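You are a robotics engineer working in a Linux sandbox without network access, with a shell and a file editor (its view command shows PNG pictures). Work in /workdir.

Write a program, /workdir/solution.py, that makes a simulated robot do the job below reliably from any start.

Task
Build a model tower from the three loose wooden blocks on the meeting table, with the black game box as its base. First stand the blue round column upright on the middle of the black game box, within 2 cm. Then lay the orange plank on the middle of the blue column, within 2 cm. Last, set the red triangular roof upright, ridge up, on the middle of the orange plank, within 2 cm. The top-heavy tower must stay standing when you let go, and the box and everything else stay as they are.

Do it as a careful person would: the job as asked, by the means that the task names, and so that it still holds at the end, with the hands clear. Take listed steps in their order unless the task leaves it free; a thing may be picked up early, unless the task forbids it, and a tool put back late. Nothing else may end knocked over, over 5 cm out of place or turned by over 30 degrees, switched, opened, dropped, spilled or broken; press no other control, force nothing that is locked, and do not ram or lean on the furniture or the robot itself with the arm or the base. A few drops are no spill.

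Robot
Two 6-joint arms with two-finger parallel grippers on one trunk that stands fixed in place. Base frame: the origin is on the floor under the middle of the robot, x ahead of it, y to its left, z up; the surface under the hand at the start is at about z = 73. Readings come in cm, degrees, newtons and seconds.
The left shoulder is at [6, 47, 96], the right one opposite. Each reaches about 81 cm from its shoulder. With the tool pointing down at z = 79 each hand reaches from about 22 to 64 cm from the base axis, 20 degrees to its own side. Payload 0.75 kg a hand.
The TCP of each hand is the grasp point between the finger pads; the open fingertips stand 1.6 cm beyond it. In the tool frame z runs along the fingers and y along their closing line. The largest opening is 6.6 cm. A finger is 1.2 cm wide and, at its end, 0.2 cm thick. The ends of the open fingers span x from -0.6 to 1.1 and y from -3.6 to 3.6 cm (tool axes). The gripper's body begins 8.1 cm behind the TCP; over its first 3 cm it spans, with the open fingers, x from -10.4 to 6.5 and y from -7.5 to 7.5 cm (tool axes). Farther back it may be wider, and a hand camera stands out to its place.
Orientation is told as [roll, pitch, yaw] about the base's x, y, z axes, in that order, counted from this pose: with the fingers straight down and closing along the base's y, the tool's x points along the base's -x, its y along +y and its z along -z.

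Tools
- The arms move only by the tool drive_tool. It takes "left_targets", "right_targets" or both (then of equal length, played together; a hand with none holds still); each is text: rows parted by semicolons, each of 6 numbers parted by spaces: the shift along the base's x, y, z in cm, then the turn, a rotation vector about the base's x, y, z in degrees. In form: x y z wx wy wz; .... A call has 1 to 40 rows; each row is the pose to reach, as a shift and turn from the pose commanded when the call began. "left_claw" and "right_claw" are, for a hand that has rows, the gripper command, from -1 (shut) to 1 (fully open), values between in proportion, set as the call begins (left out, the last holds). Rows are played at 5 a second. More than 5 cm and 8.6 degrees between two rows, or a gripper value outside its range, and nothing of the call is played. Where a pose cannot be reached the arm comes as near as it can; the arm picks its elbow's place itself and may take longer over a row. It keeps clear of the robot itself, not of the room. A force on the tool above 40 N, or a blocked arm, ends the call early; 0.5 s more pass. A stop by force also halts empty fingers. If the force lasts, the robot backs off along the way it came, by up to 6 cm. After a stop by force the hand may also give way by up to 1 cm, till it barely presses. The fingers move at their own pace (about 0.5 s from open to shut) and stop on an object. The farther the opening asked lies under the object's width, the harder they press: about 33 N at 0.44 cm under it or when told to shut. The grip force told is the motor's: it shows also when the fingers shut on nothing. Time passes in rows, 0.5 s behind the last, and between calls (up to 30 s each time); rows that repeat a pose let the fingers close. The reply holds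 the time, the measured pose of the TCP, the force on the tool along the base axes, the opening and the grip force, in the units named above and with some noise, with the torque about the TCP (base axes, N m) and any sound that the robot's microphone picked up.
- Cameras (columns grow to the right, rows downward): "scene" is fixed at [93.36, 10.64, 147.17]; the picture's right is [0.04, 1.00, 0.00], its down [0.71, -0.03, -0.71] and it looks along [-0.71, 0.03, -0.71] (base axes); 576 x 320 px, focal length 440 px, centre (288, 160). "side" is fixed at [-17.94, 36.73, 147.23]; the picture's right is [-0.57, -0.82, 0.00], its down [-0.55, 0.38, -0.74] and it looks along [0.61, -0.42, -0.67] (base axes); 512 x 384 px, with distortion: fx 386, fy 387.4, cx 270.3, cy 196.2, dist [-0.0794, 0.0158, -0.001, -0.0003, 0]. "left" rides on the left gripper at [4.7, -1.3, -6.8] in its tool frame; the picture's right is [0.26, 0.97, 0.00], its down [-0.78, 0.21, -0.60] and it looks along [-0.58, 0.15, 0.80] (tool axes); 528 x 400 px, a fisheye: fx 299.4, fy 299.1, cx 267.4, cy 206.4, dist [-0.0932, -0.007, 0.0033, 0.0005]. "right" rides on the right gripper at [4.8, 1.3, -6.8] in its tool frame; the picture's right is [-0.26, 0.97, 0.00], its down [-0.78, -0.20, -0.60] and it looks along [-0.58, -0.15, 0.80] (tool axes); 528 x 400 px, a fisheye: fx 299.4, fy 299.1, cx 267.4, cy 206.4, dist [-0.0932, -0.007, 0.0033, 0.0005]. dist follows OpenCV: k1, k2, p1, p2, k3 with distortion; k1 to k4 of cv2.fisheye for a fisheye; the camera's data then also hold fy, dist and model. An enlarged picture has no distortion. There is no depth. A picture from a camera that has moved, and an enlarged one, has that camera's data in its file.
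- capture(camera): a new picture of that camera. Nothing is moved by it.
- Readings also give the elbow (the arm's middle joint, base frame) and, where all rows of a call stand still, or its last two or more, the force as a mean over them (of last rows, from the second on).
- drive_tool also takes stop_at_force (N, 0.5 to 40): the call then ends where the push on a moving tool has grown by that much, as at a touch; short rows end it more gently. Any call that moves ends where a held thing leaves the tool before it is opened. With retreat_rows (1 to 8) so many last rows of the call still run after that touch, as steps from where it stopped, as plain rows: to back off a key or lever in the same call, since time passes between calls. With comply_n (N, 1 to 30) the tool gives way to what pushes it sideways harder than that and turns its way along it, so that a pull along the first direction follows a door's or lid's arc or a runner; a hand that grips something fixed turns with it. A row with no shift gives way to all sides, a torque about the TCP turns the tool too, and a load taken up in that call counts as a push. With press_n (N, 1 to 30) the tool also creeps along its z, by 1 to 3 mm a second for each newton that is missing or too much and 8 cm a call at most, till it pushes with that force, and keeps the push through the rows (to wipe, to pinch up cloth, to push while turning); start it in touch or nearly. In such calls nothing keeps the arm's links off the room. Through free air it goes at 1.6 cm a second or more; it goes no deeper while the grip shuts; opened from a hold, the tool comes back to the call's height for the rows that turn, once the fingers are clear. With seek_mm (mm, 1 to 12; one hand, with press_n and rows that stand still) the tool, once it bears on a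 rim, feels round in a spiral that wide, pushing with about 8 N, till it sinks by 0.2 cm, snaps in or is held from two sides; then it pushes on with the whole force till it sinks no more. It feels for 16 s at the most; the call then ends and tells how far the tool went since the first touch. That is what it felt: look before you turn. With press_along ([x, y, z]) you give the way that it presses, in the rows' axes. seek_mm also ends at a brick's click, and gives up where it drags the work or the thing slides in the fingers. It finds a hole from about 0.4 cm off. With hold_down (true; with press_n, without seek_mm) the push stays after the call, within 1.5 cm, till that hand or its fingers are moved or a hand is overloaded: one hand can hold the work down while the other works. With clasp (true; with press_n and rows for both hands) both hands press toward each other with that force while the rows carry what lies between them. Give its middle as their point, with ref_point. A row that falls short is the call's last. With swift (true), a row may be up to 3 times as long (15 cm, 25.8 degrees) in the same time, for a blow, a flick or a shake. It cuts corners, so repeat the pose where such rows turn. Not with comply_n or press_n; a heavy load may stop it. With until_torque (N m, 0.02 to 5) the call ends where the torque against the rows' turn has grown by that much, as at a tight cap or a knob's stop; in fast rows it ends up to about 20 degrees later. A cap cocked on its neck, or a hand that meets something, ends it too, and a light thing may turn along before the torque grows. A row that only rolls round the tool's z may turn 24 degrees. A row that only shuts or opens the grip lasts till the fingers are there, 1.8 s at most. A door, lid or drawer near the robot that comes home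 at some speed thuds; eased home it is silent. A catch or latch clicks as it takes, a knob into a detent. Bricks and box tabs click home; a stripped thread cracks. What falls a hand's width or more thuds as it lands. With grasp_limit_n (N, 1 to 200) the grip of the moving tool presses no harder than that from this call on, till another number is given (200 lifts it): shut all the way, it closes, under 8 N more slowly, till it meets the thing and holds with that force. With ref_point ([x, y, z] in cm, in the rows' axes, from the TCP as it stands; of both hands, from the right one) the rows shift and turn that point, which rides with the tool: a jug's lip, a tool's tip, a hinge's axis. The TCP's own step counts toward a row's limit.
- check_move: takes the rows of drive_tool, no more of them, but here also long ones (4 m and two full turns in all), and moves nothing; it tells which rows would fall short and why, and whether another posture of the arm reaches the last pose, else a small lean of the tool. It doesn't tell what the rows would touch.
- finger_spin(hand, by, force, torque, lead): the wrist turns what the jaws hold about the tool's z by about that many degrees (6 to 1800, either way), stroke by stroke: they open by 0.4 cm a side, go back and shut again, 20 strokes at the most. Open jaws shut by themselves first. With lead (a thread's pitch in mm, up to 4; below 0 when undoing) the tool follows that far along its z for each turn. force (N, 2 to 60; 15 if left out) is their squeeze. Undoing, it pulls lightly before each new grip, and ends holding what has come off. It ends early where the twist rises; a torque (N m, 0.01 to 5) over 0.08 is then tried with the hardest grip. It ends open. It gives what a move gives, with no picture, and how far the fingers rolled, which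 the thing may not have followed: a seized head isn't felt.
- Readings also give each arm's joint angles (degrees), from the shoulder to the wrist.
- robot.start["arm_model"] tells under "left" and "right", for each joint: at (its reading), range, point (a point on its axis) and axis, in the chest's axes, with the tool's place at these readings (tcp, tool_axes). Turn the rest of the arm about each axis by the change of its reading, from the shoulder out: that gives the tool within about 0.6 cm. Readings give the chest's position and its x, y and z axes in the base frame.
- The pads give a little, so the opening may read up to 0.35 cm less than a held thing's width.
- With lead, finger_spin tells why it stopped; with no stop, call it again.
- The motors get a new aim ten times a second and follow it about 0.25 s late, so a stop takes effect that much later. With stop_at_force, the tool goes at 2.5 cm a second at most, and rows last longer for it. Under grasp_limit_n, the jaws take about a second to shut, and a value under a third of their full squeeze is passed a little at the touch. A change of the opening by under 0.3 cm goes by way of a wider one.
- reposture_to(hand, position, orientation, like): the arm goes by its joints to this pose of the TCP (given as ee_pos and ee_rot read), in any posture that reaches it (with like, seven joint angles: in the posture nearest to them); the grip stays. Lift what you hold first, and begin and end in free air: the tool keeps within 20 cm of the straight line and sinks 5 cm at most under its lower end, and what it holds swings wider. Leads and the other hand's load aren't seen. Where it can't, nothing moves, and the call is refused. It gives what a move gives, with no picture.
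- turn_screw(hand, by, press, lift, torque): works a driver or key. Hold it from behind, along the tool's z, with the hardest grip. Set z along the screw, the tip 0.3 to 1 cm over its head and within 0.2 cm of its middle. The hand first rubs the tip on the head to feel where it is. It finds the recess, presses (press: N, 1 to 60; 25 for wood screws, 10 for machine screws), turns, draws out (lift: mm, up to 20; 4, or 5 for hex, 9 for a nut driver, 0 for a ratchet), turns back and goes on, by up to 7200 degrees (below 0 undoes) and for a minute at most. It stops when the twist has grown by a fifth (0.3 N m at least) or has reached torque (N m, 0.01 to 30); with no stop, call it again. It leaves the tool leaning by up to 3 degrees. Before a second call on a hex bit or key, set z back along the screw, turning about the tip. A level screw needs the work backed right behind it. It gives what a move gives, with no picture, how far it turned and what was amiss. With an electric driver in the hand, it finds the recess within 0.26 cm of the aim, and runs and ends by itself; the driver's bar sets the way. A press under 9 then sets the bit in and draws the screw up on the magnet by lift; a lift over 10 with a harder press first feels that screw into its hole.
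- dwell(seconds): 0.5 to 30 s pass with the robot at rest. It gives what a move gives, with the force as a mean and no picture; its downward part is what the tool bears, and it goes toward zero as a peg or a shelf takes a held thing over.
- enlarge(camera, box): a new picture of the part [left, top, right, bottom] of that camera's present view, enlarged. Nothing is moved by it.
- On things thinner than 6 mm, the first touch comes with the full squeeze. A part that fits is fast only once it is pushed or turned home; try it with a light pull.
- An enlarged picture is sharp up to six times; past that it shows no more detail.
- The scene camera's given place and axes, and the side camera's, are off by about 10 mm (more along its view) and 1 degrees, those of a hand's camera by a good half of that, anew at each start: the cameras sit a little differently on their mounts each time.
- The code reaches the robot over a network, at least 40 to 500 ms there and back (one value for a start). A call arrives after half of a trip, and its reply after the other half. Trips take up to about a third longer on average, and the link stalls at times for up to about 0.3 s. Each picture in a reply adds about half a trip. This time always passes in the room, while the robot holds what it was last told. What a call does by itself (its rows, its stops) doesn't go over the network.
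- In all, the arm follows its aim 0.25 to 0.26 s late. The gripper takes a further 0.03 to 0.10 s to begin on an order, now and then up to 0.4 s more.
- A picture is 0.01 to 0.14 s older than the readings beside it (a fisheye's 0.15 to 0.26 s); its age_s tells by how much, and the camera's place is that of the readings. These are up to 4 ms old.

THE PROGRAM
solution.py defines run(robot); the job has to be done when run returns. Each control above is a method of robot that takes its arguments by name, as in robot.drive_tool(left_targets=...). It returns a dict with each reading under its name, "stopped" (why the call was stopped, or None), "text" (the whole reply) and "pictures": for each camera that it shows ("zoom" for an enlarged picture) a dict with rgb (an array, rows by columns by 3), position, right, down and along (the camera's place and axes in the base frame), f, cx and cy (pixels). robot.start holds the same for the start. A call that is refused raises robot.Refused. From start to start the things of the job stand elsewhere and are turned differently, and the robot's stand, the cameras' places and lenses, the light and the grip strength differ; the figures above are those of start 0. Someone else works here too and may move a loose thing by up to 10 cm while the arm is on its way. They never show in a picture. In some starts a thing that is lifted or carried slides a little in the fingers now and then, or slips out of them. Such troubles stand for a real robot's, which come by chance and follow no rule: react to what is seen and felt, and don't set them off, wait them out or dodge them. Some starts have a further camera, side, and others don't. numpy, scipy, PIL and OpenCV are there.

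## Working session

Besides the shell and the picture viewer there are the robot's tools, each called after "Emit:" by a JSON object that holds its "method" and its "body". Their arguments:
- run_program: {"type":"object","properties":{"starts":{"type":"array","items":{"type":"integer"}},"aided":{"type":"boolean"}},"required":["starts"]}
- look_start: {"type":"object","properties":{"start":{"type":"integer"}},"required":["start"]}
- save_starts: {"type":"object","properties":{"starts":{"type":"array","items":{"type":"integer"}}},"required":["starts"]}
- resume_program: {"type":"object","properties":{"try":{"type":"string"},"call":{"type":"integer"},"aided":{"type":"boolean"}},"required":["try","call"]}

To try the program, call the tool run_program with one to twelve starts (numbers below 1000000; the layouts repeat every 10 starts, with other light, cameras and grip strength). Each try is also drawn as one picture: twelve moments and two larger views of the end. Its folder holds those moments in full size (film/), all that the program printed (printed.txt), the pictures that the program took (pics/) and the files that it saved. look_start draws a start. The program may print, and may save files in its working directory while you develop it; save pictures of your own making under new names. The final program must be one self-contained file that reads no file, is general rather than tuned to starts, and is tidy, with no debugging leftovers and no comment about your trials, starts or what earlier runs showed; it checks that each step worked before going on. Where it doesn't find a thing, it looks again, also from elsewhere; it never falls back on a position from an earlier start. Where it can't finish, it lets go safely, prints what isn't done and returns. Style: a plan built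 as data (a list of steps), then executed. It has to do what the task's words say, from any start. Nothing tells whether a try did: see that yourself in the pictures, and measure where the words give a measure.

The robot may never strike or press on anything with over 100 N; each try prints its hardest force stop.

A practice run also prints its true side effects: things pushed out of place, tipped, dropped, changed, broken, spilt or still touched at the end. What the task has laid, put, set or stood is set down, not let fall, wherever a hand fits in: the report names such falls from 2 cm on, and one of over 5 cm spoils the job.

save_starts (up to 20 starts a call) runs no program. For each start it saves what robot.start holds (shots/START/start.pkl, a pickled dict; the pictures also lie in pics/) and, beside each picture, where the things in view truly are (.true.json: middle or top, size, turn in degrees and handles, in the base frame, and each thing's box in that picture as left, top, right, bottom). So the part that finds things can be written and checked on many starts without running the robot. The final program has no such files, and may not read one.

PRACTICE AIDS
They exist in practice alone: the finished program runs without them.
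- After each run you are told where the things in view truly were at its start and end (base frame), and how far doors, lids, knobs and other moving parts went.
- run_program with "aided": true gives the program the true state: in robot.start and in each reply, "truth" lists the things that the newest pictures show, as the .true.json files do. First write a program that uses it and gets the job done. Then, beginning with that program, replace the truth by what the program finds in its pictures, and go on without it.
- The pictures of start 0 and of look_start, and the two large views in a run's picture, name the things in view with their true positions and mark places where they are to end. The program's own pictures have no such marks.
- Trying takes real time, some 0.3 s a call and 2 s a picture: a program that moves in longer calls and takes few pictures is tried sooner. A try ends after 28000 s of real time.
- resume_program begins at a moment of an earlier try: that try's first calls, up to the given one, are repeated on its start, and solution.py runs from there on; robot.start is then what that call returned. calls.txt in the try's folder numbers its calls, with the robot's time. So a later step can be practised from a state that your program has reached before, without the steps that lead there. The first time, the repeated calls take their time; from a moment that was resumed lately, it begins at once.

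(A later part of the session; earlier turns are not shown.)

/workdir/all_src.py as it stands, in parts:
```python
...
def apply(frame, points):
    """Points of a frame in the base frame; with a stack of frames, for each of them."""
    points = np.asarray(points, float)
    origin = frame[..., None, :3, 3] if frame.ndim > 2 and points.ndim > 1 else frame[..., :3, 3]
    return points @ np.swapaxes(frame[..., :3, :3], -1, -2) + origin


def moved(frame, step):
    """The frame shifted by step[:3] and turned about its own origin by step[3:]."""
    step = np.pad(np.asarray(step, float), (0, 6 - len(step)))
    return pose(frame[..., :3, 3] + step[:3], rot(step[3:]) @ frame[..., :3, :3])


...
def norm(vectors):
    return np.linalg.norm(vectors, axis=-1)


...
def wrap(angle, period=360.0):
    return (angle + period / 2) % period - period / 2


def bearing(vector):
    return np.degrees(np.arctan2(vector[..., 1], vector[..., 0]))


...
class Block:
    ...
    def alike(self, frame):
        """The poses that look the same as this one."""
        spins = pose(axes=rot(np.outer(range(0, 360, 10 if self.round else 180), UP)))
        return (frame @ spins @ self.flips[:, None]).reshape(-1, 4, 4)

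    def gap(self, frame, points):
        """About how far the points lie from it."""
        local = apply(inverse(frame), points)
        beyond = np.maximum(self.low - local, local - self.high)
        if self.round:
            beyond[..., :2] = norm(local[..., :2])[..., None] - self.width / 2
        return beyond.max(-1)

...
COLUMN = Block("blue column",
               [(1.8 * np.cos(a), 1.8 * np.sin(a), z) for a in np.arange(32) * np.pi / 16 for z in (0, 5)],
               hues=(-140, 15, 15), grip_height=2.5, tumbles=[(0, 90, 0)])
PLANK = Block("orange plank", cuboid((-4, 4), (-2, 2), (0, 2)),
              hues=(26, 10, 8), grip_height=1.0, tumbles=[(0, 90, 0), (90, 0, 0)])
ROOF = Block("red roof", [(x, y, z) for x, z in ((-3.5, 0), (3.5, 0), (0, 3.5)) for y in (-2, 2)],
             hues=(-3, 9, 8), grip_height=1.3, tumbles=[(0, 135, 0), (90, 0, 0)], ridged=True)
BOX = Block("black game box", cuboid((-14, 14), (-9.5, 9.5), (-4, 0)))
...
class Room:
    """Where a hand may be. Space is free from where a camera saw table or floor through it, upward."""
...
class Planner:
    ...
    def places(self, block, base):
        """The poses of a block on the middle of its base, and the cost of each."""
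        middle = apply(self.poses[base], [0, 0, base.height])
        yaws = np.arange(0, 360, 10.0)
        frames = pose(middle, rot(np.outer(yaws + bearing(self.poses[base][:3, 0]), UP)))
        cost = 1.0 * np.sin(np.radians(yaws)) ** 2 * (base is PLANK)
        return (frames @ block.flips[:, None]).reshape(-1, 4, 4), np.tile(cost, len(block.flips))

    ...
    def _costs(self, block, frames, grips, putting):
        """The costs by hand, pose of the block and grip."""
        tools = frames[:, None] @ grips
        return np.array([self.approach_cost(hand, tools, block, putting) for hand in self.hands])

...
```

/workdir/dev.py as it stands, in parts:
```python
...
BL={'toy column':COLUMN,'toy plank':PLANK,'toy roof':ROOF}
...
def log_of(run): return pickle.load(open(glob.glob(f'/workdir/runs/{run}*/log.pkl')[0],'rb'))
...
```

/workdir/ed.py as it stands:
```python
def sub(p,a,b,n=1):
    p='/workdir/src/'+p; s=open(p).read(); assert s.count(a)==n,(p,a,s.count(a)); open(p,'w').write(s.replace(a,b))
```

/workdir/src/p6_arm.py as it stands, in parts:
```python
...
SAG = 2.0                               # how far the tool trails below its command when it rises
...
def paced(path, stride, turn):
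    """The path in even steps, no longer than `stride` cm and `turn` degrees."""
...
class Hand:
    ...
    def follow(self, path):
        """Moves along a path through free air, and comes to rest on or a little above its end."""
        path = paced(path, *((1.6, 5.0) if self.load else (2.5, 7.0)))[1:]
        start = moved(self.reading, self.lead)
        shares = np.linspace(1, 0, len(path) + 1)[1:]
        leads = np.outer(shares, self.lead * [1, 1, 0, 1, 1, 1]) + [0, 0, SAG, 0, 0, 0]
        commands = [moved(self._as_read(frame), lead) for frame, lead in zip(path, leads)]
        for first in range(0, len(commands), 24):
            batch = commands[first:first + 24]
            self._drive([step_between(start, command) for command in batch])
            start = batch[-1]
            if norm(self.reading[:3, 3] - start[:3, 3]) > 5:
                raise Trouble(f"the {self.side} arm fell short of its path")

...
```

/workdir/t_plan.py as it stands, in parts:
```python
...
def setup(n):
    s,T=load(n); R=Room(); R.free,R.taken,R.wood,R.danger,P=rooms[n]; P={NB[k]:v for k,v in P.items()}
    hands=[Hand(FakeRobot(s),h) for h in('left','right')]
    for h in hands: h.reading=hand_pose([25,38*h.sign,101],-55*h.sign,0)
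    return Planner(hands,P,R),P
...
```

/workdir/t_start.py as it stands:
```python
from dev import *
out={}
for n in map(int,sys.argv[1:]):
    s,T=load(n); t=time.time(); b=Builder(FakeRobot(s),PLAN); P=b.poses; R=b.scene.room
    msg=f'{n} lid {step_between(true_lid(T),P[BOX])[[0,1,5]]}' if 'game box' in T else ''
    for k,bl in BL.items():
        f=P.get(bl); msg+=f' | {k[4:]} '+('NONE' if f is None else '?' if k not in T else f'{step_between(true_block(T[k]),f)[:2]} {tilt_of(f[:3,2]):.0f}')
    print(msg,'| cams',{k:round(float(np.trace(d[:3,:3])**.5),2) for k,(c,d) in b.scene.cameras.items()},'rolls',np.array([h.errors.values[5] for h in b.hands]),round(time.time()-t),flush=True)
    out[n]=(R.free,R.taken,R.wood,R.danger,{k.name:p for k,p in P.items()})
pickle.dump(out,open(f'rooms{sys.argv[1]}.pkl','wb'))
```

```bash
cd /workdir && grep -n "Trouble\|LEG\|PUT\|survey\|False\|sound\|None" runs/010_start42/printed.txt | cut -c1-220; echo; grep -n "Trouble\|LEG\|PUT\|survey\|False\|sound\|None" runs/010_start47/printed.txt | cut -c1-220;  echo; grep -n "Trouble\|LEG\|PUT\|survey\|False\|sound\|None" runs/010_start44/printed.txt | cut -c1-220
```

```text
1:  0 survey {'me box': ([49.7, -11.6, 77.0], 133, 0), 'd roof': ([29.1, -15.5, 73.0], 44, 0), ' plank': ([55.1, 13.8, 73.0], 46, 0), 'column': ([52.5, 4.5, 73.0], 0, 0)} cpu 25
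2:  0 LEG blue column right cost 3.9 skew 0 [52.5  4.5 75.5] yaw 50 lean 38 d 57.0 q [ 3. 29. -5.] 
9: 14      inspect blue column False credit 0.10 shown 0.81 pinch [-1.16  2.74  5.53] err [-4.91 -0.14 -0.  ] tilt 0.0/0
10:Trouble: the blue column is not where it was seen.
12: 22 survey {'me box': ([49.7, -11.6, 77.0], 133, 0), 'd roof': ([29.1, -15.5, 73.0], 44, 0), ' plank': ([55.1, 13.8, 73.0], 46, 0), 'column': ([58.6, 2.1, 73.0], 0, 0)} cpu 32
13: 22 LEG blue column left cost 6.4 skew 0 [58.6  2.1 75.5] yaw -50 lean 37 d 56.9 q [-14.  30.  22.] RELAY [36.  3.]
35: 69   PUT [inf, inf, inf]
36: 69 LEG blue column right cost 0.0 skew 0 [36.   3.5 75.5] yaw 60 lean 15 d 53.7 q [ 0. 47. -1.] 
62:119   PUT [0.14, inf, inf]
63:119 LEG orange plank left cost 9.9 skew -12 [55.1 13.8 74. ] yaw 34 lean 22 d 56.8 q [ 24.  63. -85.] RELAY [30.  6.]
86:168   PUT [0.14, inf, inf]
87:168 LEG orange plank right cost 0.8 skew 0 [30.   5.8 74. ] yaw 92 lean 15 d 53.5 q [ 10.  48. -34.] 
103:Trouble: the orange plank is no longer between the fingers.
105:204 survey {'me box': ([49.7, -11.6, 77.0], 133, 0), 'd roof': ([29.1, -15.5, 73.0], 44, 0), ' plank': ([32.6, 1.4, 73.0], 97, 0), 'column': ([49.8, -11.6, 77.0], -127, 0)} cpu 78
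106:204 LEG orange plank right cost 0.9 skew 0 [32.6  1.4 74. ] yaw 97 lean 15 d 51.2 q [ 13.  45. -48.] 
121:Trouble: the orange plank is no longer between the fingers.
123:240 survey {'me box': ([49.7, -11.6, 77.0], 133, 0), 'd roof': ([29.1, -15.5, 73.0], 44, 0), ' plank': ([34.0, 1.1, 73.0], 31, 0), 'column': ([49.8, -11.6, 77.0], -127, 0)} cpu 92
124:240 LEG orange plank right cost 0.9 skew 0 [34.   1.1 74. ] yaw 31 lean 15 d 51.3 q [-11.  44.  38.] 
139:Trouble: the orange plank is no longer between the fingers.
141:276 survey {'me box': ([49.7, -11.6, 77.0], 133, 0), 'd roof': ([29.1, -15.5, 73.0], 44, 0), ' plank': ([29.8, 3.7, 73.0], 162, 0), 'column': ([49.8, -11.6, 77.0], -127, 0)} cpu 106
142:276 LEG orange plank right cost 2.0 skew 0 [29.8  3.7 74. ] yaw -18 lean 7 d 55.8 q [-8. 66. 89.] 
171:339   PUT [0.14, 0.13, inf]
172:339 LEG red roof right cost 2.1 skew 0 [ 29.1 -15.5  74.3] yaw 44 lean 8 d 36.7 q [-3. 29. 13.] 
198:387   PUT [0.14, 0.13, 0.24]
200:394 survey {'me box': ([49.7, -11.6, 77.0], 133, 0), 'column': ([49.8, -11.6, 77.0], -127, 0), ' plank': ([49.7, -11.6, 82.0], -157, 0), 'd roof': ([49.7, -11.9, 84.0], 1, 0)} cpu 117
201:394 cpu 117 extra pics None

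1:  0 survey {'me box': ([51.3, 4.2, 77.0], 14, 0), 'd roof': ([20.9, -3.5, 73.0], 44, 0), ' plank': ([42.4, 33.1, 73.0], 45, 0), 'column': ([49.7, 32.1, 73.0], 0, 0)} cpu 27
2:  0 LEG blue column left cost 0.7 skew 0 [49.7 32.1 75.5] yaw -80 lean -30 d 52.3 q [23. 78. 42.] 
25: 41   PUT [0.12, inf, inf]
26: 41 LEG orange plank left cost 6.4 skew 32 [42.4 33.1 74. ] yaw -103 lean -30 d 42.0 q [34. 56. 44.] 
36:Trouble: the left arm was stopped: stopped in row 1 (left hand): the force on the tool passed its limit at 40 N (the readings are from after the stop); the commanded pose is now the measured one.
38: 70 survey {'me box': ([51.3, 4.2, 77.0], 14, 0), 'd roof': ([20.9, -3.5, 73.0], 44, 0), ' plank': ([42.3, 33.3, 73.0], 75, 0), 'column': ([51.4, 4.3, 77.0], -16, 0)} cpu 53
39: 70 LEG orange plank left cost 1.5 skew 0 [42.3 33.3 74. ] yaw -105 lean -30 d 41.6 q [35. 55. 44.] 
55: 95      inspect blue column False credit 0.27 shown 1.00 pinch [-6.52  8.64 10.59] err [ 0.15 -0.01 -0.  ] tilt 0.0/0
56:101 survey {'me box': ([51.3, 4.2, 77.0], 14, 0), 'd roof': ([20.9, -3.5, 73.0], 44, 0), 'column': ([51.4, 4.3, 77.0], -16, 0)} cpu 56
66:123   PUT [0.12, 0.16, inf]
67:123 LEG red roof left cost 5.4 skew -22 [20.9 -3.5 74.3] yaw -158 lean 45 d 53.6 q [-47.  72. 122.] 
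93:169   PUT [0.12, 0.16, 0.11]
95:176 survey {'me box': ([51.3, 4.2, 77.0], 14, 0), 'column': ([51.4, 4.3, 77.0], -16, 0), ' plank': ([51.6, 4.2, 82.0], -15, 0), 'd roof': ([51.4, 4.3, 84.0], 165, 0)} cpu 64
96:176 cpu 64 extra pics None

1:  0 survey {'me box': ([41.9, -19.0, 77.0], 94, 0), 'd roof': ([24.2, -19.3, 73.0], 178, 0), ' plank': ([67.0, -21.2, 73.0], 179, 0), 'column': ([46.5, 7.3, 73.0], 0, 0)} cpu 24
2:  0 LEG blue column right cost 1.5 skew 0 [46.5  7.3 75.5] yaw 40 lean 38 d 55.7 q [-21.  28.  32.] 
9: 14      inspect blue column False credit 0.11 shown 1.00 pinch [-2.48 -1.92  5.44] err [-3.68  0.55  0.  ] tilt 0.0/0
10:Trouble: the blue column is not where it was seen.
12: 22 survey {'me box': ([41.9, -19.0, 77.0], 94, 0), 'd roof': ([24.2, -19.3, 73.0], 178, 0), ' plank': ([67.0, -21.2, 73.0], 179, 0), 'column': ([52.3, 9.4, 73.0], 0, 0)} cpu 31
13: 22 LEG blue column left cost 4.1 skew 0 [52.3  9.4 75.5] yaw -20 lean 23 d 52.4 q [ 13.  39. -31.] RELAY [33.  3.]
35: 68   PUT [inf, inf, inf]
36: 68 LEG blue column right cost 0.0 skew 0 [33.   3.  75.5] yaw 90 lean 15 d 52.4 q [ 10.  47. -37.] 
63:116   PUT [0.12, inf, inf]
64:116 LEG orange plank right cost 2.1 skew 0 [ 67.  -21.2  74. ] yaw -1 lean 37 d 55.2 q [-35.  31.  54.] 
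90:161   PUT [0.12, 0.14, inf]
91:161 LEG red roof right cost 1.6 skew 0 [ 24.2 -19.3  74.3] yaw 178 lean 22 d 37.8 q [  21.   53. -147.] 
117:210   PUT [0.12, 0.14, 0.1]
119:217 survey {'me box': ([41.9, -19.0, 77.0], 94, 0), 'column': ([41.8, -19.0, 77.0], -116, 0), ' plank': ([41.9, -19.1, 82.0], 163, 0), 'd roof': ([41.8, -19.0, 84.0], -17, 0)} cpu 46
120:217 cpu 46 extra pics None
```

```bash
cd /workdir && sed -n 87,160p runs/010_start42/printed.txt | cut -c1-210; sed -n 26,40p runs/010_start47/printed.txt | cut -c1-210
```

```text
168 LEG orange plank right cost 0.8 skew 0 [30.   5.8 74. ] yaw 92 lean 15 d 53.5 q [ 10.  48. -34.] 
168   route l worst 0.0 top 101
169   route r worst 0.0 top 104
172    look r lid 53/55 53/55 54/55. roll 1.4 off [-0.3  0.6  0.1] [ 0.8 -1.  -0.3] sd 0.35 
172      inspect orange plank True credit 0.99 shown 1.00 pinch [ 4.29 -0.31 10.76] err [-0.03  0.18 -0.  ] tilt 0.0/0
181      eased, miss [ 0.02 -0.08  0.   -0.2   0.01  0.01]
183    look r lid  roll 1.6 off [-0.3  0.6  0.3] [ 0.9 -0.6 -0.2] sd 0.50 
183      inspect orange plank True credit 0.92 shown 1.00 pinch [-0.29 -0.14  4.02] err [ 0.09  0.06 -0.  ] tilt 0.0/0
190      eased, miss [-0.07 -0.06  0.01 -0.02 -0.06  0.1 ]
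192    look r lid  roll 1.7 off [-0.3  0.7  0.3] [ 1.  -0.6 -0.2] sd 0.53 
192      inspect orange plank True credit 0.85 shown 1.00 pinch [-0.1  -0.    1.02] err [ 0.14  0.05 -0.  ] tilt 0.0/0
193    shut 3.88
195    look r lid  roll 1.7 off [-0.3  0.7  0.3] [ 0.8 -0.6 -0.2] sd 0.50 load [0.94, 0.88] max 0.94 of 2 w 3.88 mid [0.53 0.01 1.08] err [ 0.17  0.03 -0.02] tilt 0.6/0
195   place [ 49.8 -11.4  83. ] yaw 73 lean 15 d 52.9 q [ 10.  58. -41.]
195   vantage [-6.81  8.41  0.  ]
195   route r worst 0.1 top 87
Trouble: the orange plank is no longer between the fingers.
197   route r worst 0.0 top 101
204 survey {'me box': ([49.7, -11.6, 77.0], 133, 0), 'd roof': ([29.1, -15.5, 73.0], 44, 0), ' plank': ([32.6, 1.4, 73.0], 97, 0), 'column': ([49.8, -11.6, 77.0], -127, 0)} cpu 78
204 LEG orange plank right cost 0.9 skew 0 [32.6  1.4 74. ] yaw 97 lean 15 d 51.2 q [ 13.  45. -48.] 
204   route r worst 0.0 top 103
207    look r lid 95/97 95/97 95/98. roll 1.5 off [-0.3  0.6  0.1] [ 0.3 -1.1 -0.3] sd 0.19 
207      inspect orange plank True credit 0.89 shown 1.00 pinch [-3.6  -0.08 10.7 ] err [-0.1   0.16 -0.  ] tilt 0.0/0
218      eased, miss [0.07 0.03 0.27 0.39 0.04 0.12]
220    look r lid  roll 1.6 off [-0.3  0.6  0.3] [ 0.6 -0.8 -0.2] sd 0.47 
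220      inspect orange plank True credit 0.93 shown 1.00 pinch [0.01 0.26 3.79] err [ 0.05  0.11 -0.  ] tilt 0.0/0
226      eased, miss [-0.1  -0.07  0.17 -0.13  0.16  0.26]
228    look r lid  roll 1.6 off [-0.3  0.6  0.3] [ 0.7 -0.8 -0.2] sd 0.51 
228      inspect orange plank True credit 0.97 shown 1.00 pinch [ 0.12 -0.12  0.76] err [ 0.03  0.04 -0.  ] tilt 0.0/0
229    shut 3.88
231    look r lid  roll 1.6 off [-0.3  0.6  0.3] [ 0.5 -0.9 -0.2] sd 0.49 load [0.95, 0.94] max 0.95 of 2 w 3.88 mid [0.37 0.   0.87] err [ 0.02  0.1  -0.02] tilt 0.3/0
231   place [ 49.8 -11.5  82.8] yaw 73 lean 15 d 52.8 q [ 10.  57. -42.]
231   vantage [-6.84  8.38  0.  ]
231   route r worst 0.0 top 87
Trouble: the orange plank is no longer between the fingers.
233   route r worst 0.0 top 101
240 survey {'me box': ([49.7, -11.6, 77.0], 133, 0), 'd roof': ([29.1, -15.5, 73.0], 44, 0), ' plank': ([34.0, 1.1, 73.0], 31, 0), 'column': ([49.8, -11.6, 77.0], -127, 0)} cpu 92
240 LEG orange plank right cost 0.9 skew 0 [34.   1.1 74. ] yaw 31 lean 15 d 51.3 q [-11.  44.  38.] 
240   route r worst 0.0 top 104
243    look r lid 90/117 90/117 91/116. roll 1.8 off [-0.3  0.8  0.1] [ 1.  -1.1  0.1] sd 0.32 
243      inspect orange plank True credit 0.90 shown 1.00 pinch [-3.74 -0.02 10.8 ] err [-0.08  0.17 -0.  ] tilt 0.0/180
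253      eased, miss [-0.1  -0.01  0.05 -0.02  0.22  0.07]
255    look r lid 54/57 54/57 55/57. roll 1.7 off [-0.3  0.8  0.2] [ 1.  -0.8  0.1] sd 0.36 
255      inspect orange plank True credit 0.84 shown 1.00 pinch [-0.02  0.16  4.  ] err [-0.04  0.21 -0.  ] tilt 0.0/180
262      eased, miss [ 0.04  0.03  0.22  0.   -0.17  0.1 ]
264    look r lid 32/58 32/58 33/57. roll 1.8 off [-0.4  0.8  0.3] [ 1.  -0.8  0.1] sd 0.45 
264      inspect orange plank True credit 1.00 shown 1.00 pinch [-0.07  0.09  0.85] err [ 0.01  0.17 -0.  ] tilt 0.0/180
265    shut 3.88
267    look r lid 14/27 14/27 13/27. roll 1.8 off [-0.4  0.8  0.3] [ 1.1 -0.8  0.1] sd 0.45 load [0.99, 0.99] max 0.99 of 2 w 3.88 mid [0.24 0.02 1.02] err [ 0.1   0.09 -0.03] tilt 0.5/180
267   place [ 49.7 -11.6  82.9] yaw 33 lean 14 d 51.9 q [-2. 53.  8.]
267   vantage [ 0.76 -6.67  0.  ]
267   route r worst 0.0 top 87
Trouble: the orange plank is no longer between the fingers.
269   route r worst 0.0 top 101
276 survey {'me box': ([49.7, -11.6, 77.0], 133, 0), 'd roof': ([29.1, -15.5, 73.0], 44, 0), ' plank': ([29.8, 3.7, 73.0], 162, 0), 'column': ([49.8, -11.6, 77.0], -127, 0)} cpu 106
276 LEG orange plank right cost 2.0 skew 0 [29.8  3.7 74. ] yaw -18 lean 7 d 55.8 q [-8. 66. 89.] 
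276   route r worst 0.9 top 103
279    look r lid 127/152 127/152 134/155. roll 2.1 off [-0.4  0.6  0.1] [ 1.2 -1.2  0.2] sd 0.31 
279      inspect orange plank True credit 1.00 shown 1.00 pinch [ 2.93 -0.09 11.09] err [-0.07  0.1  -0.  ] tilt 0.0/180
287      eased, miss [0.13 0.03 0.05 0.18 0.11 0.14]
289    look r lid 73/98 73/98 72/115. roll 1.8 off [-0.4  0.7  0.2] [ 1.3 -0.8  0.2] sd 0.37 
289      inspect orange plank True credit 0.83 shown 1.00 pinch [0.16 0.06 3.93] err [-0.12  0.09 -0.  ] tilt 0.0/180
295      eased, miss [ 0.11 -0.    0.16  0.16 -0.21 -0.1 ]
299    look r lid 30/78 30/78 28/68...................... roll 1.9 off [-0.4  0.7  0.3] [ 1.3 -0.9  0.2] sd 0.46 
299      inspect orange plank True credit 0.94 shown 1.00 pinch [ 0.37 -0.07  1.06] err [ 0.14 -0.09 -0.  ] tilt 0.0/180
301      eased, miss [-0.11  0.03  0.07  0.32  0.3   0.02]
305    look r lid 41/84 41/84 29/70...................... roll 1.9 off [-0.3  0.7  0.5] [ 1.2 -0.7  0.2] sd 0.47 
305      inspect orange plank True credit 0.95 shown 1.00 pinch [-0.15  0.02  0.88] err [ 0.13 -0.08 -0.  ] tilt 0.0/180
306    shut 3.88
310    look r lid 37/74 37/74 27/72...................... roll 1.9 off [-0.3  0.7  0.5] [ 1.1 -0.3  0.1] sd 0.47 load [0.96, 0.96] max 0.96 of 2 w 3.88 mid [0.49 0.06 0.76] err [0.23 0.03 0.12] tilt 0.8/180
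310   place [ 50.  -11.5  82.7] yaw 23 lean 8 d 54.6 q [-2. 65. 17.]
310   vantage [-0.4 -6.7  0. ]
310   route r worst 0.8 top 87
314    look r lid 145/152 145/152 145/151. roll 1.7 off [0.  0.7 0.2] [-0.2 -1.8 -0.1] sd 0.25 load [0.58, 0.85] max 0.85 of 2 w 3.88 mid [0.62 0.05 1.66] err [-0.17  0.16  0.07] tilt 6.4/174
 41 LEG orange plank left cost 6.4 skew 32 [42.4 33.1 74. ] yaw -103 lean -30 d 42.0 q [34. 56. 44.] 
 41   route l worst 0.4 top 87
 44    look l lid  roll -0.7 off [-0.5 -0.9 -0. ] [-0.7 -2.2 -1.3] sd 0.63 
 44      inspect orange plank True credit 1.00 shown 1.00 pinch [-2.12 -1.31  9.9 ] err [ 0.04  0.44 -0.  ] tilt 0.0/0
 51      eased, miss [-0.03 -0.06  0.01 -0.18 -0.3   0.02]
 53    look l lid  roll -0.7 off [-0.5 -0.8  0.1] [-0.5 -2.1 -1.3] sd 0.60 
 53      inspect orange plank True credit 0.95 shown 1.00 pinch [-0.01  0.16  3.9 ] err [ 0.1   0.44 -0.  ] tilt 0.0/0
 59      eased, miss [-0.03 -0.14 -0.11 -0.22  0.27 -0.29]
 61    look l lid  roll -0.7 off [-0.5 -0.8  0.1] [-0.6 -2.1 -1.3] sd 0.57 
 61      inspect orange plank True credit 1.00 shown 1.00 pinch [0.02 0.14 0.93] err [0.1  0.56 0.  ] tilt 0.0/0
Trouble: the left arm was stopped: stopped in row 1 (left hand): the force on the tool passed its limit at 40 N (the readings are from after the stop); the commanded pose is now the measured one.
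 63   route l worst 7.6 top 101
 70 survey {'me box': ([51.3, 4.2, 77.0], 14, 0), 'd roof': ([20.9, -3.5, 73.0], 44, 0), ' plank': ([42.3, 33.3, 73.0], 75, 0), 'column': ([51.4, 4.3, 77.0], -16, 0)} cpu 53
 70 LEG orange plank left cost 1.5 skew 0 [42.3 33.3 74. ] yaw -105 lean -30 d 41.6 q [35. 55. 44.] 
 70   route l worst 0.0 top 103
```

```bash
cd /workdir && python - <<'E'
from dev import *
def show(run,a,b,side):
    calls=[e for e in log_of(run) if e[0]=='call']
    for i,e in enumerate(calls,1):
        if a<=i<=b and e[1]!='capture':
            r=e[3]; rows=e[2].get(side+'_targets','').split(';')
            print(i,e[1],len(rows),rows[-1][:45],e[2].get(side+'_claw',''),'|',r['clock'],r[side+'_ee_pos'],r[side+'_ft_force'],r[side+'_grip_width'],r[side+'_gripper_force'],r['stopped'], [l for l in r['text'].split('\n') if 'sound' in l or 'heard' in l])
show('010_start42',190,198,'right'); show('010_start42',226,234,'right'); show('010_start42',262,270,'right'); show('010_start42',298,306,'right'); print(); show('010_start47',56,64,'left')
E
```

```text
190 drive_tool 1 -0.186 0.168 0.063 0.537 -0.081 0.394  | 255.0 [30.6, 5.24, 74.84] [-2.7, -5.9, 3.6] 6.6 0.1 None []
191 dwell 1   | 256.0 [30.59, 5.26, 74.83] [-3.6, -6.7, 3.2] 6.6 0.1 None []
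193 drive_tool 5  0.000 0.000 0.000 0.000 0.000 0.000 -1 | 258.0 [30.62, 5.41, 74.83] [4.1, 6.9, 3.5] 3.88 32.7 None []
194 dwell 1   | 259.1 [30.62, 5.41, 74.83] [4.3, 6.0, 4.2] 3.88 33.0 None []
196 drive_tool 14  12.725 -9.558 15.146 -0.310 1.563 -19.792  | 262.6 [37.33, -0.77, 84.9] [7.0, 8.3, 2.9] 0.0 25.7 stopped in row 12 (right hand): the held thing left the tool; the commanded pose is now the measured one []
197 drive_tool 4  0.000 0.000 0.000 0.000 0.000 0.000 1 | 264.4 [37.25, -0.74, 84.84] [2.1, 2.2, 2.2] 6.6 0.0 None []
198 drive_tool 18  -11.982 -37.428 18.969 -12.903 3.469 -26.914  | 268.8 [25.58, -37.54, 104.27] [10.3, 6.2, 4.0] 6.6 0.0 None []
226 drive_tool 1 -0.098 -0.076 0.166 -0.189 0.111 0.148  | 305.5 [32.88, 0.99, 74.64] [3.6, 5.7, 0.0] 6.6 0.0 None []
227 dwell 1   | 306.5 [32.87, 0.96, 74.61] [2.8, 5.3, -0.8] 6.6 0.0 None []
229 drive_tool 5  0.000 0.000 0.000 0.000 0.000 0.000 -1 | 308.5 [32.75, 0.88, 74.62] [-4.9, -6.4, 0.8] 3.88 32.9 None []
230 dwell 1   | 309.6 [32.75, 0.87, 74.62] [-3.5, -5.2, 1.0] 3.88 33.2 None []
232 drive_tool 15  10.055 -4.667 14.757 -0.290 -0.469 -20.632  | 314.0 [42.02, -3.06, 88.18] [7.6, 8.1, 4.0] 0.0 25.6 stopped in row 15 (right hand): the held thing left the tool; the commanded pose is now the measured one []
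233 drive_tool 4  0.000 0.000 0.000 0.000 0.000 0.000 1 | 315.8 [41.82, -3.0, 87.81] [8.7, 9.1, 3.5] 6.6 0.0 None []
234 drive_tool 17  -16.672 -35.111 15.708 -12.533 6.894 -19.284  | 320.0 [25.49, -37.47, 104.61] [9.2, 6.9, 5.3] 6.6 0.0 None []
262 drive_tool 1 0.069 0.236 0.299 0.506 -0.245 -0.004  | 356.4 [34.18, 0.46, 74.64] [-3.5, -6.0, 2.6] 6.6 0.0 None []
263 dwell 1   | 357.7 [34.19, 0.49, 74.65] [-2.4, -4.2, 2.0] 6.6 0.0 None []
265 drive_tool 5  0.000 0.000 0.000 0.000 0.000 0.000 -1 | 359.7 [34.2, 0.51, 74.66] [-2.3, -3.9, 1.2] 3.88 33.3 None []
266 dwell 1   | 360.8 [34.21, 0.51, 74.67] [-2.5, -4.3, 0.3] 3.88 33.5 None []
268 drive_tool 24  16.349 -19.909 14.838 -0.762 -0.309 2.846  | 364.5 [36.77, -2.47, 88.16] [-11.7, -17.6, -1.6] 0.0 25.9 stopped in row 13 (right hand): the held thing left the tool; the commanded pose is now the measured one []
269 drive_tool 4  0.000 0.000 0.000 0.000 0.000 0.000 1 | 366.3 [36.71, -2.38, 88.19] [-9.9, -18.1, -2.0] 6.6 0.0 None []
270 drive_tool 17  -11.322 -35.776 15.710 -7.575 11.507 23.897  | 370.5 [25.78, -37.37, 104.43] [9.9, 6.4, 4.1] 6.6 0.0 None []
300 drive_tool 1 0.337 -0.188 -0.069 0.185 -0.526 -0.392  | 408.6 [30.76, 3.01, 74.74] [4.7, 12.6, 0.4] 6.6 0.1 None []
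301 drive_tool 1 0.022 -0.248 -0.111 -0.012 0.275 -0.632  | 409.4 [30.88, 2.74, 74.57] [5.5, 13.5, 0.1] 6.6 0.1 None []
302 dwell 1   | 410.5 [30.88, 2.71, 74.54] [4.8, 12.9, -0.9] 6.6 0.1 None []
306 drive_tool 5  0.000 0.000 0.000 0.000 0.000 0.000 -1 | 413.7 [30.9, 2.67, 74.47] [9.7, 22.3, -0.5] 3.88 32.7 None []

56 drive_tool 2  0.218 -0.249 -0.957 -0.050 -0.215 -0.125  | 106.2 [42.55, 33.6, 74.8] [-13.6, 8.8, 11.7] 6.53 0.1 None []
57 drive_tool 1 0.023 -0.142 -0.134 -0.091 0.058 -0.476  | 107.2 [42.6, 33.56, 74.79] [-15.8, 9.7, 14.9] 6.59 0.0 None []
58 drive_tool 1 -0.029 -0.103 -0.123 -0.153 0.247 -0.376  | 108.2 [42.59, 33.56, 74.79] [-13.2, 8.5, 16.6] 6.58 0.0 None []
59 drive_tool 1 -0.021 -0.104 -0.122 -0.152 0.247 -0.277  | 109.2 [42.59, 33.57, 74.79] [-16.0, 10.4, 17.9] 6.58 0.1 None []
60 dwell 1   | 110.5 [42.61, 33.56, 74.79] [-13.5, 10.5, 18.3] 6.54 0.0 None []
62 drive_tool 5  0.000 0.000 0.000 0.000 0.000 0.000 -1 | 112.0 [42.8, 33.35, 74.79] [-1.7, 1.1, -1.4] 3.87 32.4 stopped in row 1 (left hand): the force on the tool passed its limit at 40 N (the readings are from after the stop); the commanded pose is now the measured one []
63 drive_tool 4  0.000 0.000 0.000 0.000 0.000 0.000 1 | 113.8 [42.79, 33.38, 74.8] [-2.0, 2.1, -0.9] 6.58 0.1 None []
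64 drive_tool 16  -17.035 -2.730 29.335 -28.157 -7.429 47.129  | 118.3 [26.42, 30.29, 104.09] [8.3, -8.9, 3.1] 6.58 0.1 None []
```

```bash
cd /workdir && cat t_map.py t_plan.py; python - <<'E'
from dev import *
import os
for run in sorted(os.listdir('runs'))[3:]:
    prev={}
    try: L=log_of(run)
    except Exception as e: continue
    n=0; held=False
    for e in L:
        if e[0]=='call':
            n+=1
            if e[1]=='capture':
                for t in e[3].get('truth',[]):
                    k=t['name']
                    if k in BL or (k=='game box' and t['size'][0]==28):
                        c=np.array(t['centre'])
                        if k in prev and 2.5<norm(c-prev[k][0])<12 and abs(c[2]-prev[k][0][2])<.06 and c[2]<76: print(run,n,k,prev[k],c,t['yaw'],round(norm(c-prev[k][0]),1))
                        prev[k]=(c,t['yaw'])
E
```

```text
from t_plan import *
steps=((COLUMN,BOX),(PLANK,COLUMN),(ROOF,PLANK))
for n in map(int,sys.argv[1:]):
    for i,(b,base) in enumerate(steps):
        pl,P=setup(n)
        for b2,base2 in steps[:i]: P[b2]=pl.places(b2,base2)[0][0]
        f0=P[b]; grips,gc=pl.grips(b); rows=[]
        for dx in range(9,-10,-3):
            row=''
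            for dy in range(9,-10,-3):
                f=moved(f0,[dx,dy,0]); P[b]=f
                ij=np.round((f[:2,3]-Room.LOW[:2])/Room.CELL).astype(int)
                if np.hypot(dx,dy)>10.9: row+='    '
                elif any(o.gap(g,apply(f,b.corners)).min()<1 for o,g in P.items() if o is not b): row+='   #'
                else:
                    c=(pl._costs(b,b.alike(f),grips,False)+gc).min(); row+=('   X' if c>=100 else '%4.0f'%c)
                    if not pl.room.wood[tuple(ij)]: row=row[:-4]+'?'+row[-3:]
            rows.append('%3.0f'%(f0[0,3]+dx)+row)
        if i==0: out=rows
        else: out=[a+' |'+r for a,r in zip(out,rows)]
    print(n); print('\n'.join(out),flush=True)
from dev import *
rooms={**pickle.load(open('rooms0.pkl','rb')),**pickle.load(open('rooms20.pkl','rb'))}
def desc(h,t):
    st,an,_=posture(h.shoulder,t); yaw=bearing(t[:3,1])-90; lean=np.degrees(np.arcsin(t[:3,2]@rot([0,0,yaw])[:,0]))
    return f'yaw {wrap(yaw):.0f} lean {lean:.0f} d {st:.1f} q {np.round(an)}'
def setup(n):
    s,T=load(n); R=Room(); R.free,R.taken,R.wood,R.danger,P=rooms[n]; P={NB[k]:v for k,v in P.items()}
    hands=[Hand(FakeRobot(s),h) for h in('left','right')]
    for h in hands: h.reading=hand_pose([25,38*h.sign,101],-55*h.sign,0)
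    return Planner(hands,P,R),P
def build(pl,P,b,base,quiet=False):
    out=[]
    for i in range(4):
        t=time.time()
        try:
            if b.on_side(P[b]):
                leg=pl.nudge(b); out.append(f'nudge {leg.cost:.1f}'); P[b]=b.resting(0,[*P[b][:2,3],73],bearing(P[b][:3,0])); continue
            leg=pl.next_leg(b,base)
            h=leg.hand; tool=P[b]@leg.grip; t1=time.time()-t
            skew=wrap(bearing(leg.grip[:3,1])-90,180) if not b.round else 0
            r=pl.route(h,tool@STAND_OFF); h.reading=tool; h.load=b; h.hold=inverse(leg.grip); del P[b]
            f=pl.best_place(h,*pl.places(b,base)) if leg.spot is None else pl.best_place(h,b.alike(leg.spot))
            put=f@leg.grip
            r2=pl.route(h,moved(put,HOVER*UP))
        except Trouble as e:
            out.append('TROUBLE '+str(e)[:20]); P[b]=pl.places(b,base)[0][0]
            for h in pl.hands: h.load=None
            if not quiet: print(out)
            break
        out.append(f'{h.side[0]} {leg.cost:.1f}'+('' if leg.spot is None else f' relay tilt {tilt_of(leg.spot[:3,2]):.0f}')+f' t{t1:.0f}')
        if not quiet: print(f'  {b.name[-6:]} {h.side[0]} cost {leg.cost:.1f} skew {skew:.0f} along {abs(apply(leg.grip,PINCH)[0]):.0f} take: {desc(h,tool)} | put: {desc(h,put)}',
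              '' if leg.spot is None else f'RELAY {leg.spot[:2,3]}', f'rel {wrap(bearing(f[:3,0])-bearing(P[base][:3,0]),180):.0f}' if b is ROOF else '',
              f'| z {apply(r2,PINCH)[:,2].max():.0f} t {t1:.1f} {time.time()-t:.1f}',flush=True)
        P[b]=b.settled(f,apply(f,b.corners)[:,2].min()); h.load=None; h.reading=put@STAND_OFF
        if leg.spot is None: break
    return out
if __name__=='__main__':
  for n in map(int,sys.argv[1:]):
    pl,P=setup(n); print('start',n)
    for b,base in((COLUMN,BOX),(PLANK,COLUMN),(ROOF,PLANK)): build(pl,P,b,base)
007_start3 14 toy column (array([43.9, 34. , 75.5]), 121.0) [41.5 25.7 75.5] 109.0 8.6
007_start4 102 toy roof (array([ 24.4, -19.4,  74.7]), 180.0) [ 21.9 -13.6  74.7] 175.0 6.3
008_start7 17 toy column (array([50.3, 32.6, 75.5]), 63.0) [53.  24.7 75.5] 61.0 8.3
008_start9 14 toy column (array([39.6, 25.6, 75.5]), 147.0) [34.3 19.4 75.5] 158.0 8.2
009_start15 35 toy plank (array([55.2, 18.5, 74. ]), -135.0) [61.8 23.9 74. ] -135.0 8.5
010_start42 14 toy column (array([52.5,  4. , 75.5]), -135.0) [58.6  1.6 75.5] -141.0 6.6
010_start42 199 toy plank (array([30.3,  5.8, 74. ]), 92.0) [32.5  1.3 74. ] 94.0 5.0
010_start42 271 toy plank (array([33.8,  1.2, 74. ]), 30.0) [30.2  3.6 74. ] -18.0 4.3
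010_start44 14 toy column (array([46.4,  7.5, 75.5]), 27.0) [52.1  9.3 75.5] 26.0 6.0
010_start46 59 toy plank (array([63.6, 18.2, 74. ]), -135.0) [60.9  9.9 74. ] -132.0 8.7
```

View /workdir/runs/010_start46/film.png

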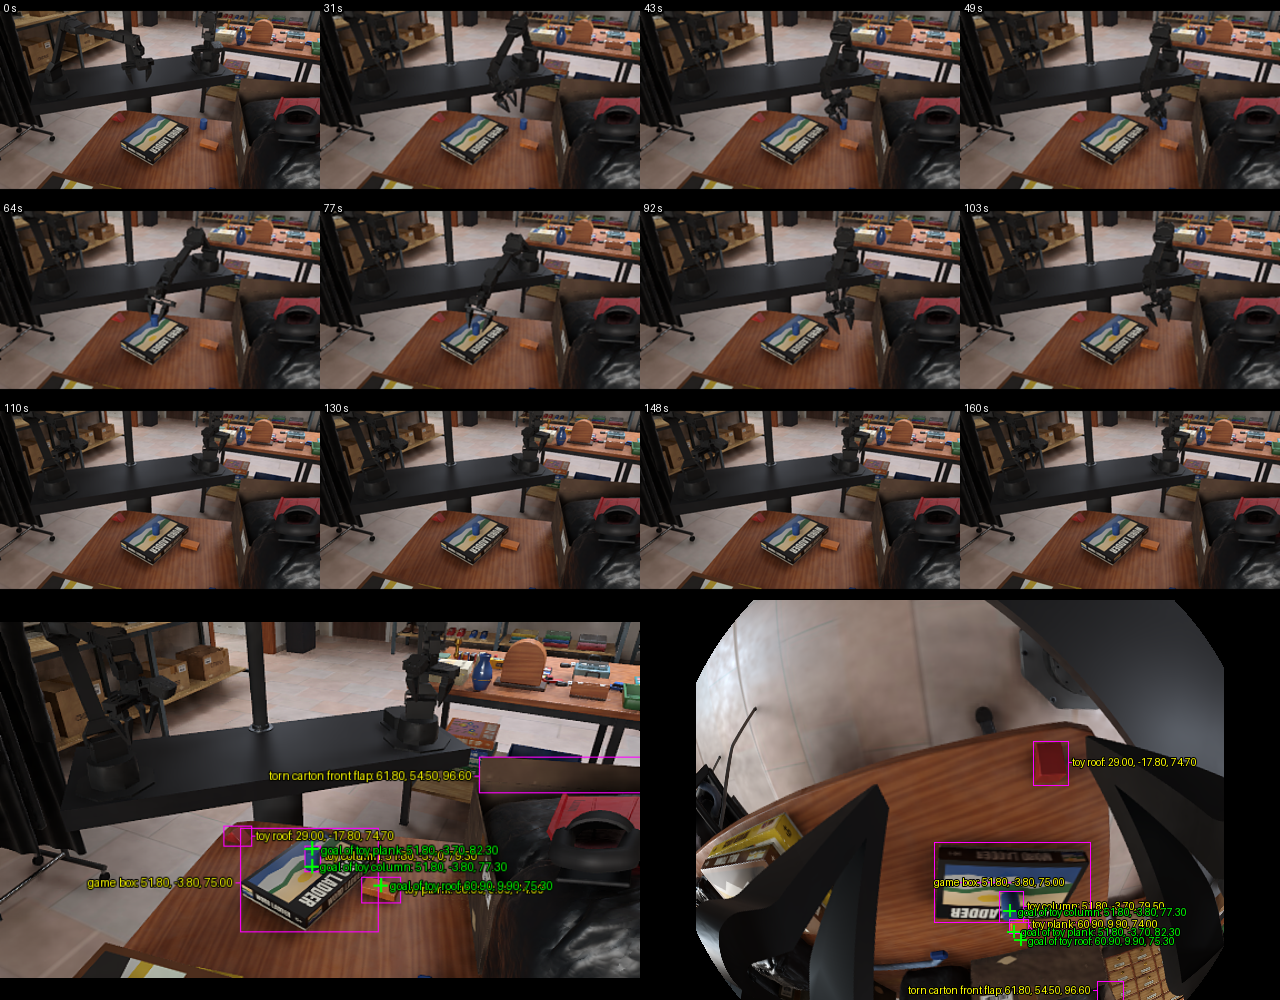

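```bash
cd /workdir && python - <<'E'
from ed import sub
sub('p6_arm.py','''        path = paced(path, *((1.6, 5.0) if self.load else (2.5, 7.0)))[1:]
        start = moved(self.reading, self.lead)
        shares = np.linspace(1, 0, len(path) + 1)[1:]
        leads = np.outer(shares, self.lead * [1, 1, 0, 1, 1, 1]) + [0, 0, SAG, 0, 0, 0]
''','''        path = paced(path, *((1.6, 5.0) if self.load else (2.5, 7.0)))
        start = moved(self.reading, self.lead)
        leads = np.outer(np.linspace(1, 0, len(path)), self.lead * [1, 1, 0, 1, 1, 1]) + [0, 0, SAG, 0, 0, 0]
''')
E
cat > t_mc.py <<'E'
from t_plan import *
steps=((COLUMN,BOX),(PLANK,COLUMN),(ROOF,PLANK))
def cases(n,i,N=40):
    b,base=steps[i]; rng=np.random.default_rng(n*3+i)
    pl,P=setup(n)
    for b2,base2 in steps[:i]: P[b2]=pl.places(b2,base2)[0][0]
    f0=P[b]
    for k in range(N):
        r,a=rng.uniform(5,10),rng.uniform(0,6.283); f=moved(f0,[r*np.cos(a),r*np.sin(a),0,0,0,rng.uniform(-12,12)])
        ij=np.round((apply(f,b.corners)[:,:2]-Room.LOW[:2])/Room.CELL).astype(int)
        pts=apply(f,b.cores)
        if any(o.gap(g,pts).min()<0.7 for o,g in P.items() if o is not b): continue
        c=np.round((f[:2,3]-Room.LOW[:2])/Room.CELL).astype(int)
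        if not pl.room.wood[tuple(c)] and norm(f[:2,3]-f0[:2,3])>6: continue
        P[b]=f; yield pl,P,b,base,f
if __name__=='__main__':
  for n in map(int,sys.argv[1:]):
    for i in range(3):
        bad=[]; cs=[]
        for pl,P,b,base,f in cases(n,i):
            grips,gc=pl.grips(b); c=(pl._costs(b,b.alike(f),grips,False)+gc).min(); cs.append(c)
            if c>=100:
                h=min(pl.hands,key=lambda h:norm(f[:3,3]-h.shoulder)); d=(f[:3,3]-h.shoulder)[:2]
                bad.append(f'({f[0,3]:.0f},{f[1,3]:.0f}) d{norm(d):.0f} a{wrap(bearing(f[:3,0])-bearing(d),180):.0f} g{BOX.gap(P[BOX],apply(f,b.cores)).min():.0f}')
        print(n,steps[i][0].name[-6:],f'{len(bad)}/{len(cs)}','hard',sum(8<c<100 for c in cs),bad,flush=True)
E
export OMP_NUM_THREADS=1; python t_start.py 0 1 2 3 4 5 6 7 8 9 > /dev/null & python t_start.py 20 21 22 23 24 25 26 27 28 29 >/dev/null; wait; (python t_mc.py 0 1 2 3 4 > a.txt & python t_mc.py 5 6 7 8 9 > b.txt; wait); cat a.txt b.txt
```

```text
0 column 0/28 hard 0 []
0  plank 0/23 hard 0 []
0 d roof 1/30 hard 0 ['(17,-13) d36 a-18 g15']
1 column 0/23 hard 0 []
1  plank 0/35 hard 0 []
1 d roof 2/34 hard 1 ['(18,-12) d37 a-19 g11', '(18,-13) d36 a-33 g12']
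2 column 0/14 hard 0 []
2  plank 3/36 hard 3 ['(61,9) d67 a89 g9', '(59,7) d66 a87 g6', '(63,10) d68 a89 g11']
2 d roof 0/24 hard 0 []
3 column 0/33 hard 0 []
3  plank 5/33 hard 2 ['(64,12) d68 a75 g3', '(64,10) d69 a74 g1', '(64,12) d68 a84 g3', '(68,18) d69 a78 g11', '(66,13) d69 a74 g5']
3 d roof 3/36 hard 0 ['(16,-6) d42 a-39 g11', '(18,-9) d40 a-17 g12', '(16,-10) d38 a-21 g14']
4 column 0/38 hard 0 []
4  plank 0/40 hard 2 []
4 d roof 4/23 hard 0 ['(17,-24) d26 a-51 g11', '(16,-18) d30 a-80 g12', '(15,-18) d30 a-74 g13', '(15,-20) d28 a-80 g13']
5 column 0/26 hard 0 []
5  plank 1/35 hard 1 ['(62,12) d66 a87 g11']
5 d roof 5/37 hard 0 ['(17,-21) d29 a-17 g18', '(17,-19) d30 a-31 g17', '(16,-14) d34 a-34 g15', '(16,-15) d33 a-25 g15', '(16,-17) d32 a-26 g16']
6 column 0/36 hard 0 []
6  plank 11/36 hard 9 ['(70,15) d72 a64 g12', '(73,14) d74 a68 g13', '(71,14) d73 a59 g12', '(64,13) d68 a73 g6', '(68,12) d71 a81 g9', '(72,19) d71 a68 g15', '(72,15) d73 a63 g13', '(69,17) d70 a80 g12', '(70,12) d73 a83 g10', '(69,17) d70 a76 g13', '(68,13) d71 a78 g9']
6 d roof 0/27 hard 2 []
7 column 0/30 hard 1 []
7  plank 0/31 hard 0 []
7 d roof 10/30 hard 0 ['(16,-9) d39 a-39 g20', '(18,-7) d42 a-19 g18', '(16,-1) d47 a-37 g18', '(14,-4) d44 a-29 g21', '(17,-7) d42 a-23 g19', '(15,-2) d46 a-27 g19', '(16,-1) d47 a-37 g18', '(17,-9) d40 a-36 g19', '(18,-11) d38 a-22 g18', '(17,-7) d41 a-18 g19']
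8 column 0/24 hard 0 []
8  plank 13/36 hard 2 ['(73,-15) d74 a-32 g13', '(74,-15) d75 a-33 g14', '(65,-10) d70 a-34 g4', '(76,-14) d77 a-35 g15', '(76,-13) d78 a-22 g15', '(64,-6) d71 a-43 g2', '(73,-9) d76 a-39 g11', '(66,-9) d71 a-42 g4', '(69,-7) d75 a-28 g7', '(65,-9) d70 a-26 g3', '(73,-12) d75 a-17 g12', '(73,-8) d78 a-37 g11', '(73,-7) d78 a-29 g10']
8 d roof 3/30 hard 0 ['(16,-21) d28 a-73 g13', '(16,-17) d32 a-83 g14', '(17,-26) d24 a-67 g10']
9 column 0/29 hard 0 []
9  plank 0/30 hard 1 []
9 d roof 0/23 hard 1 []
```

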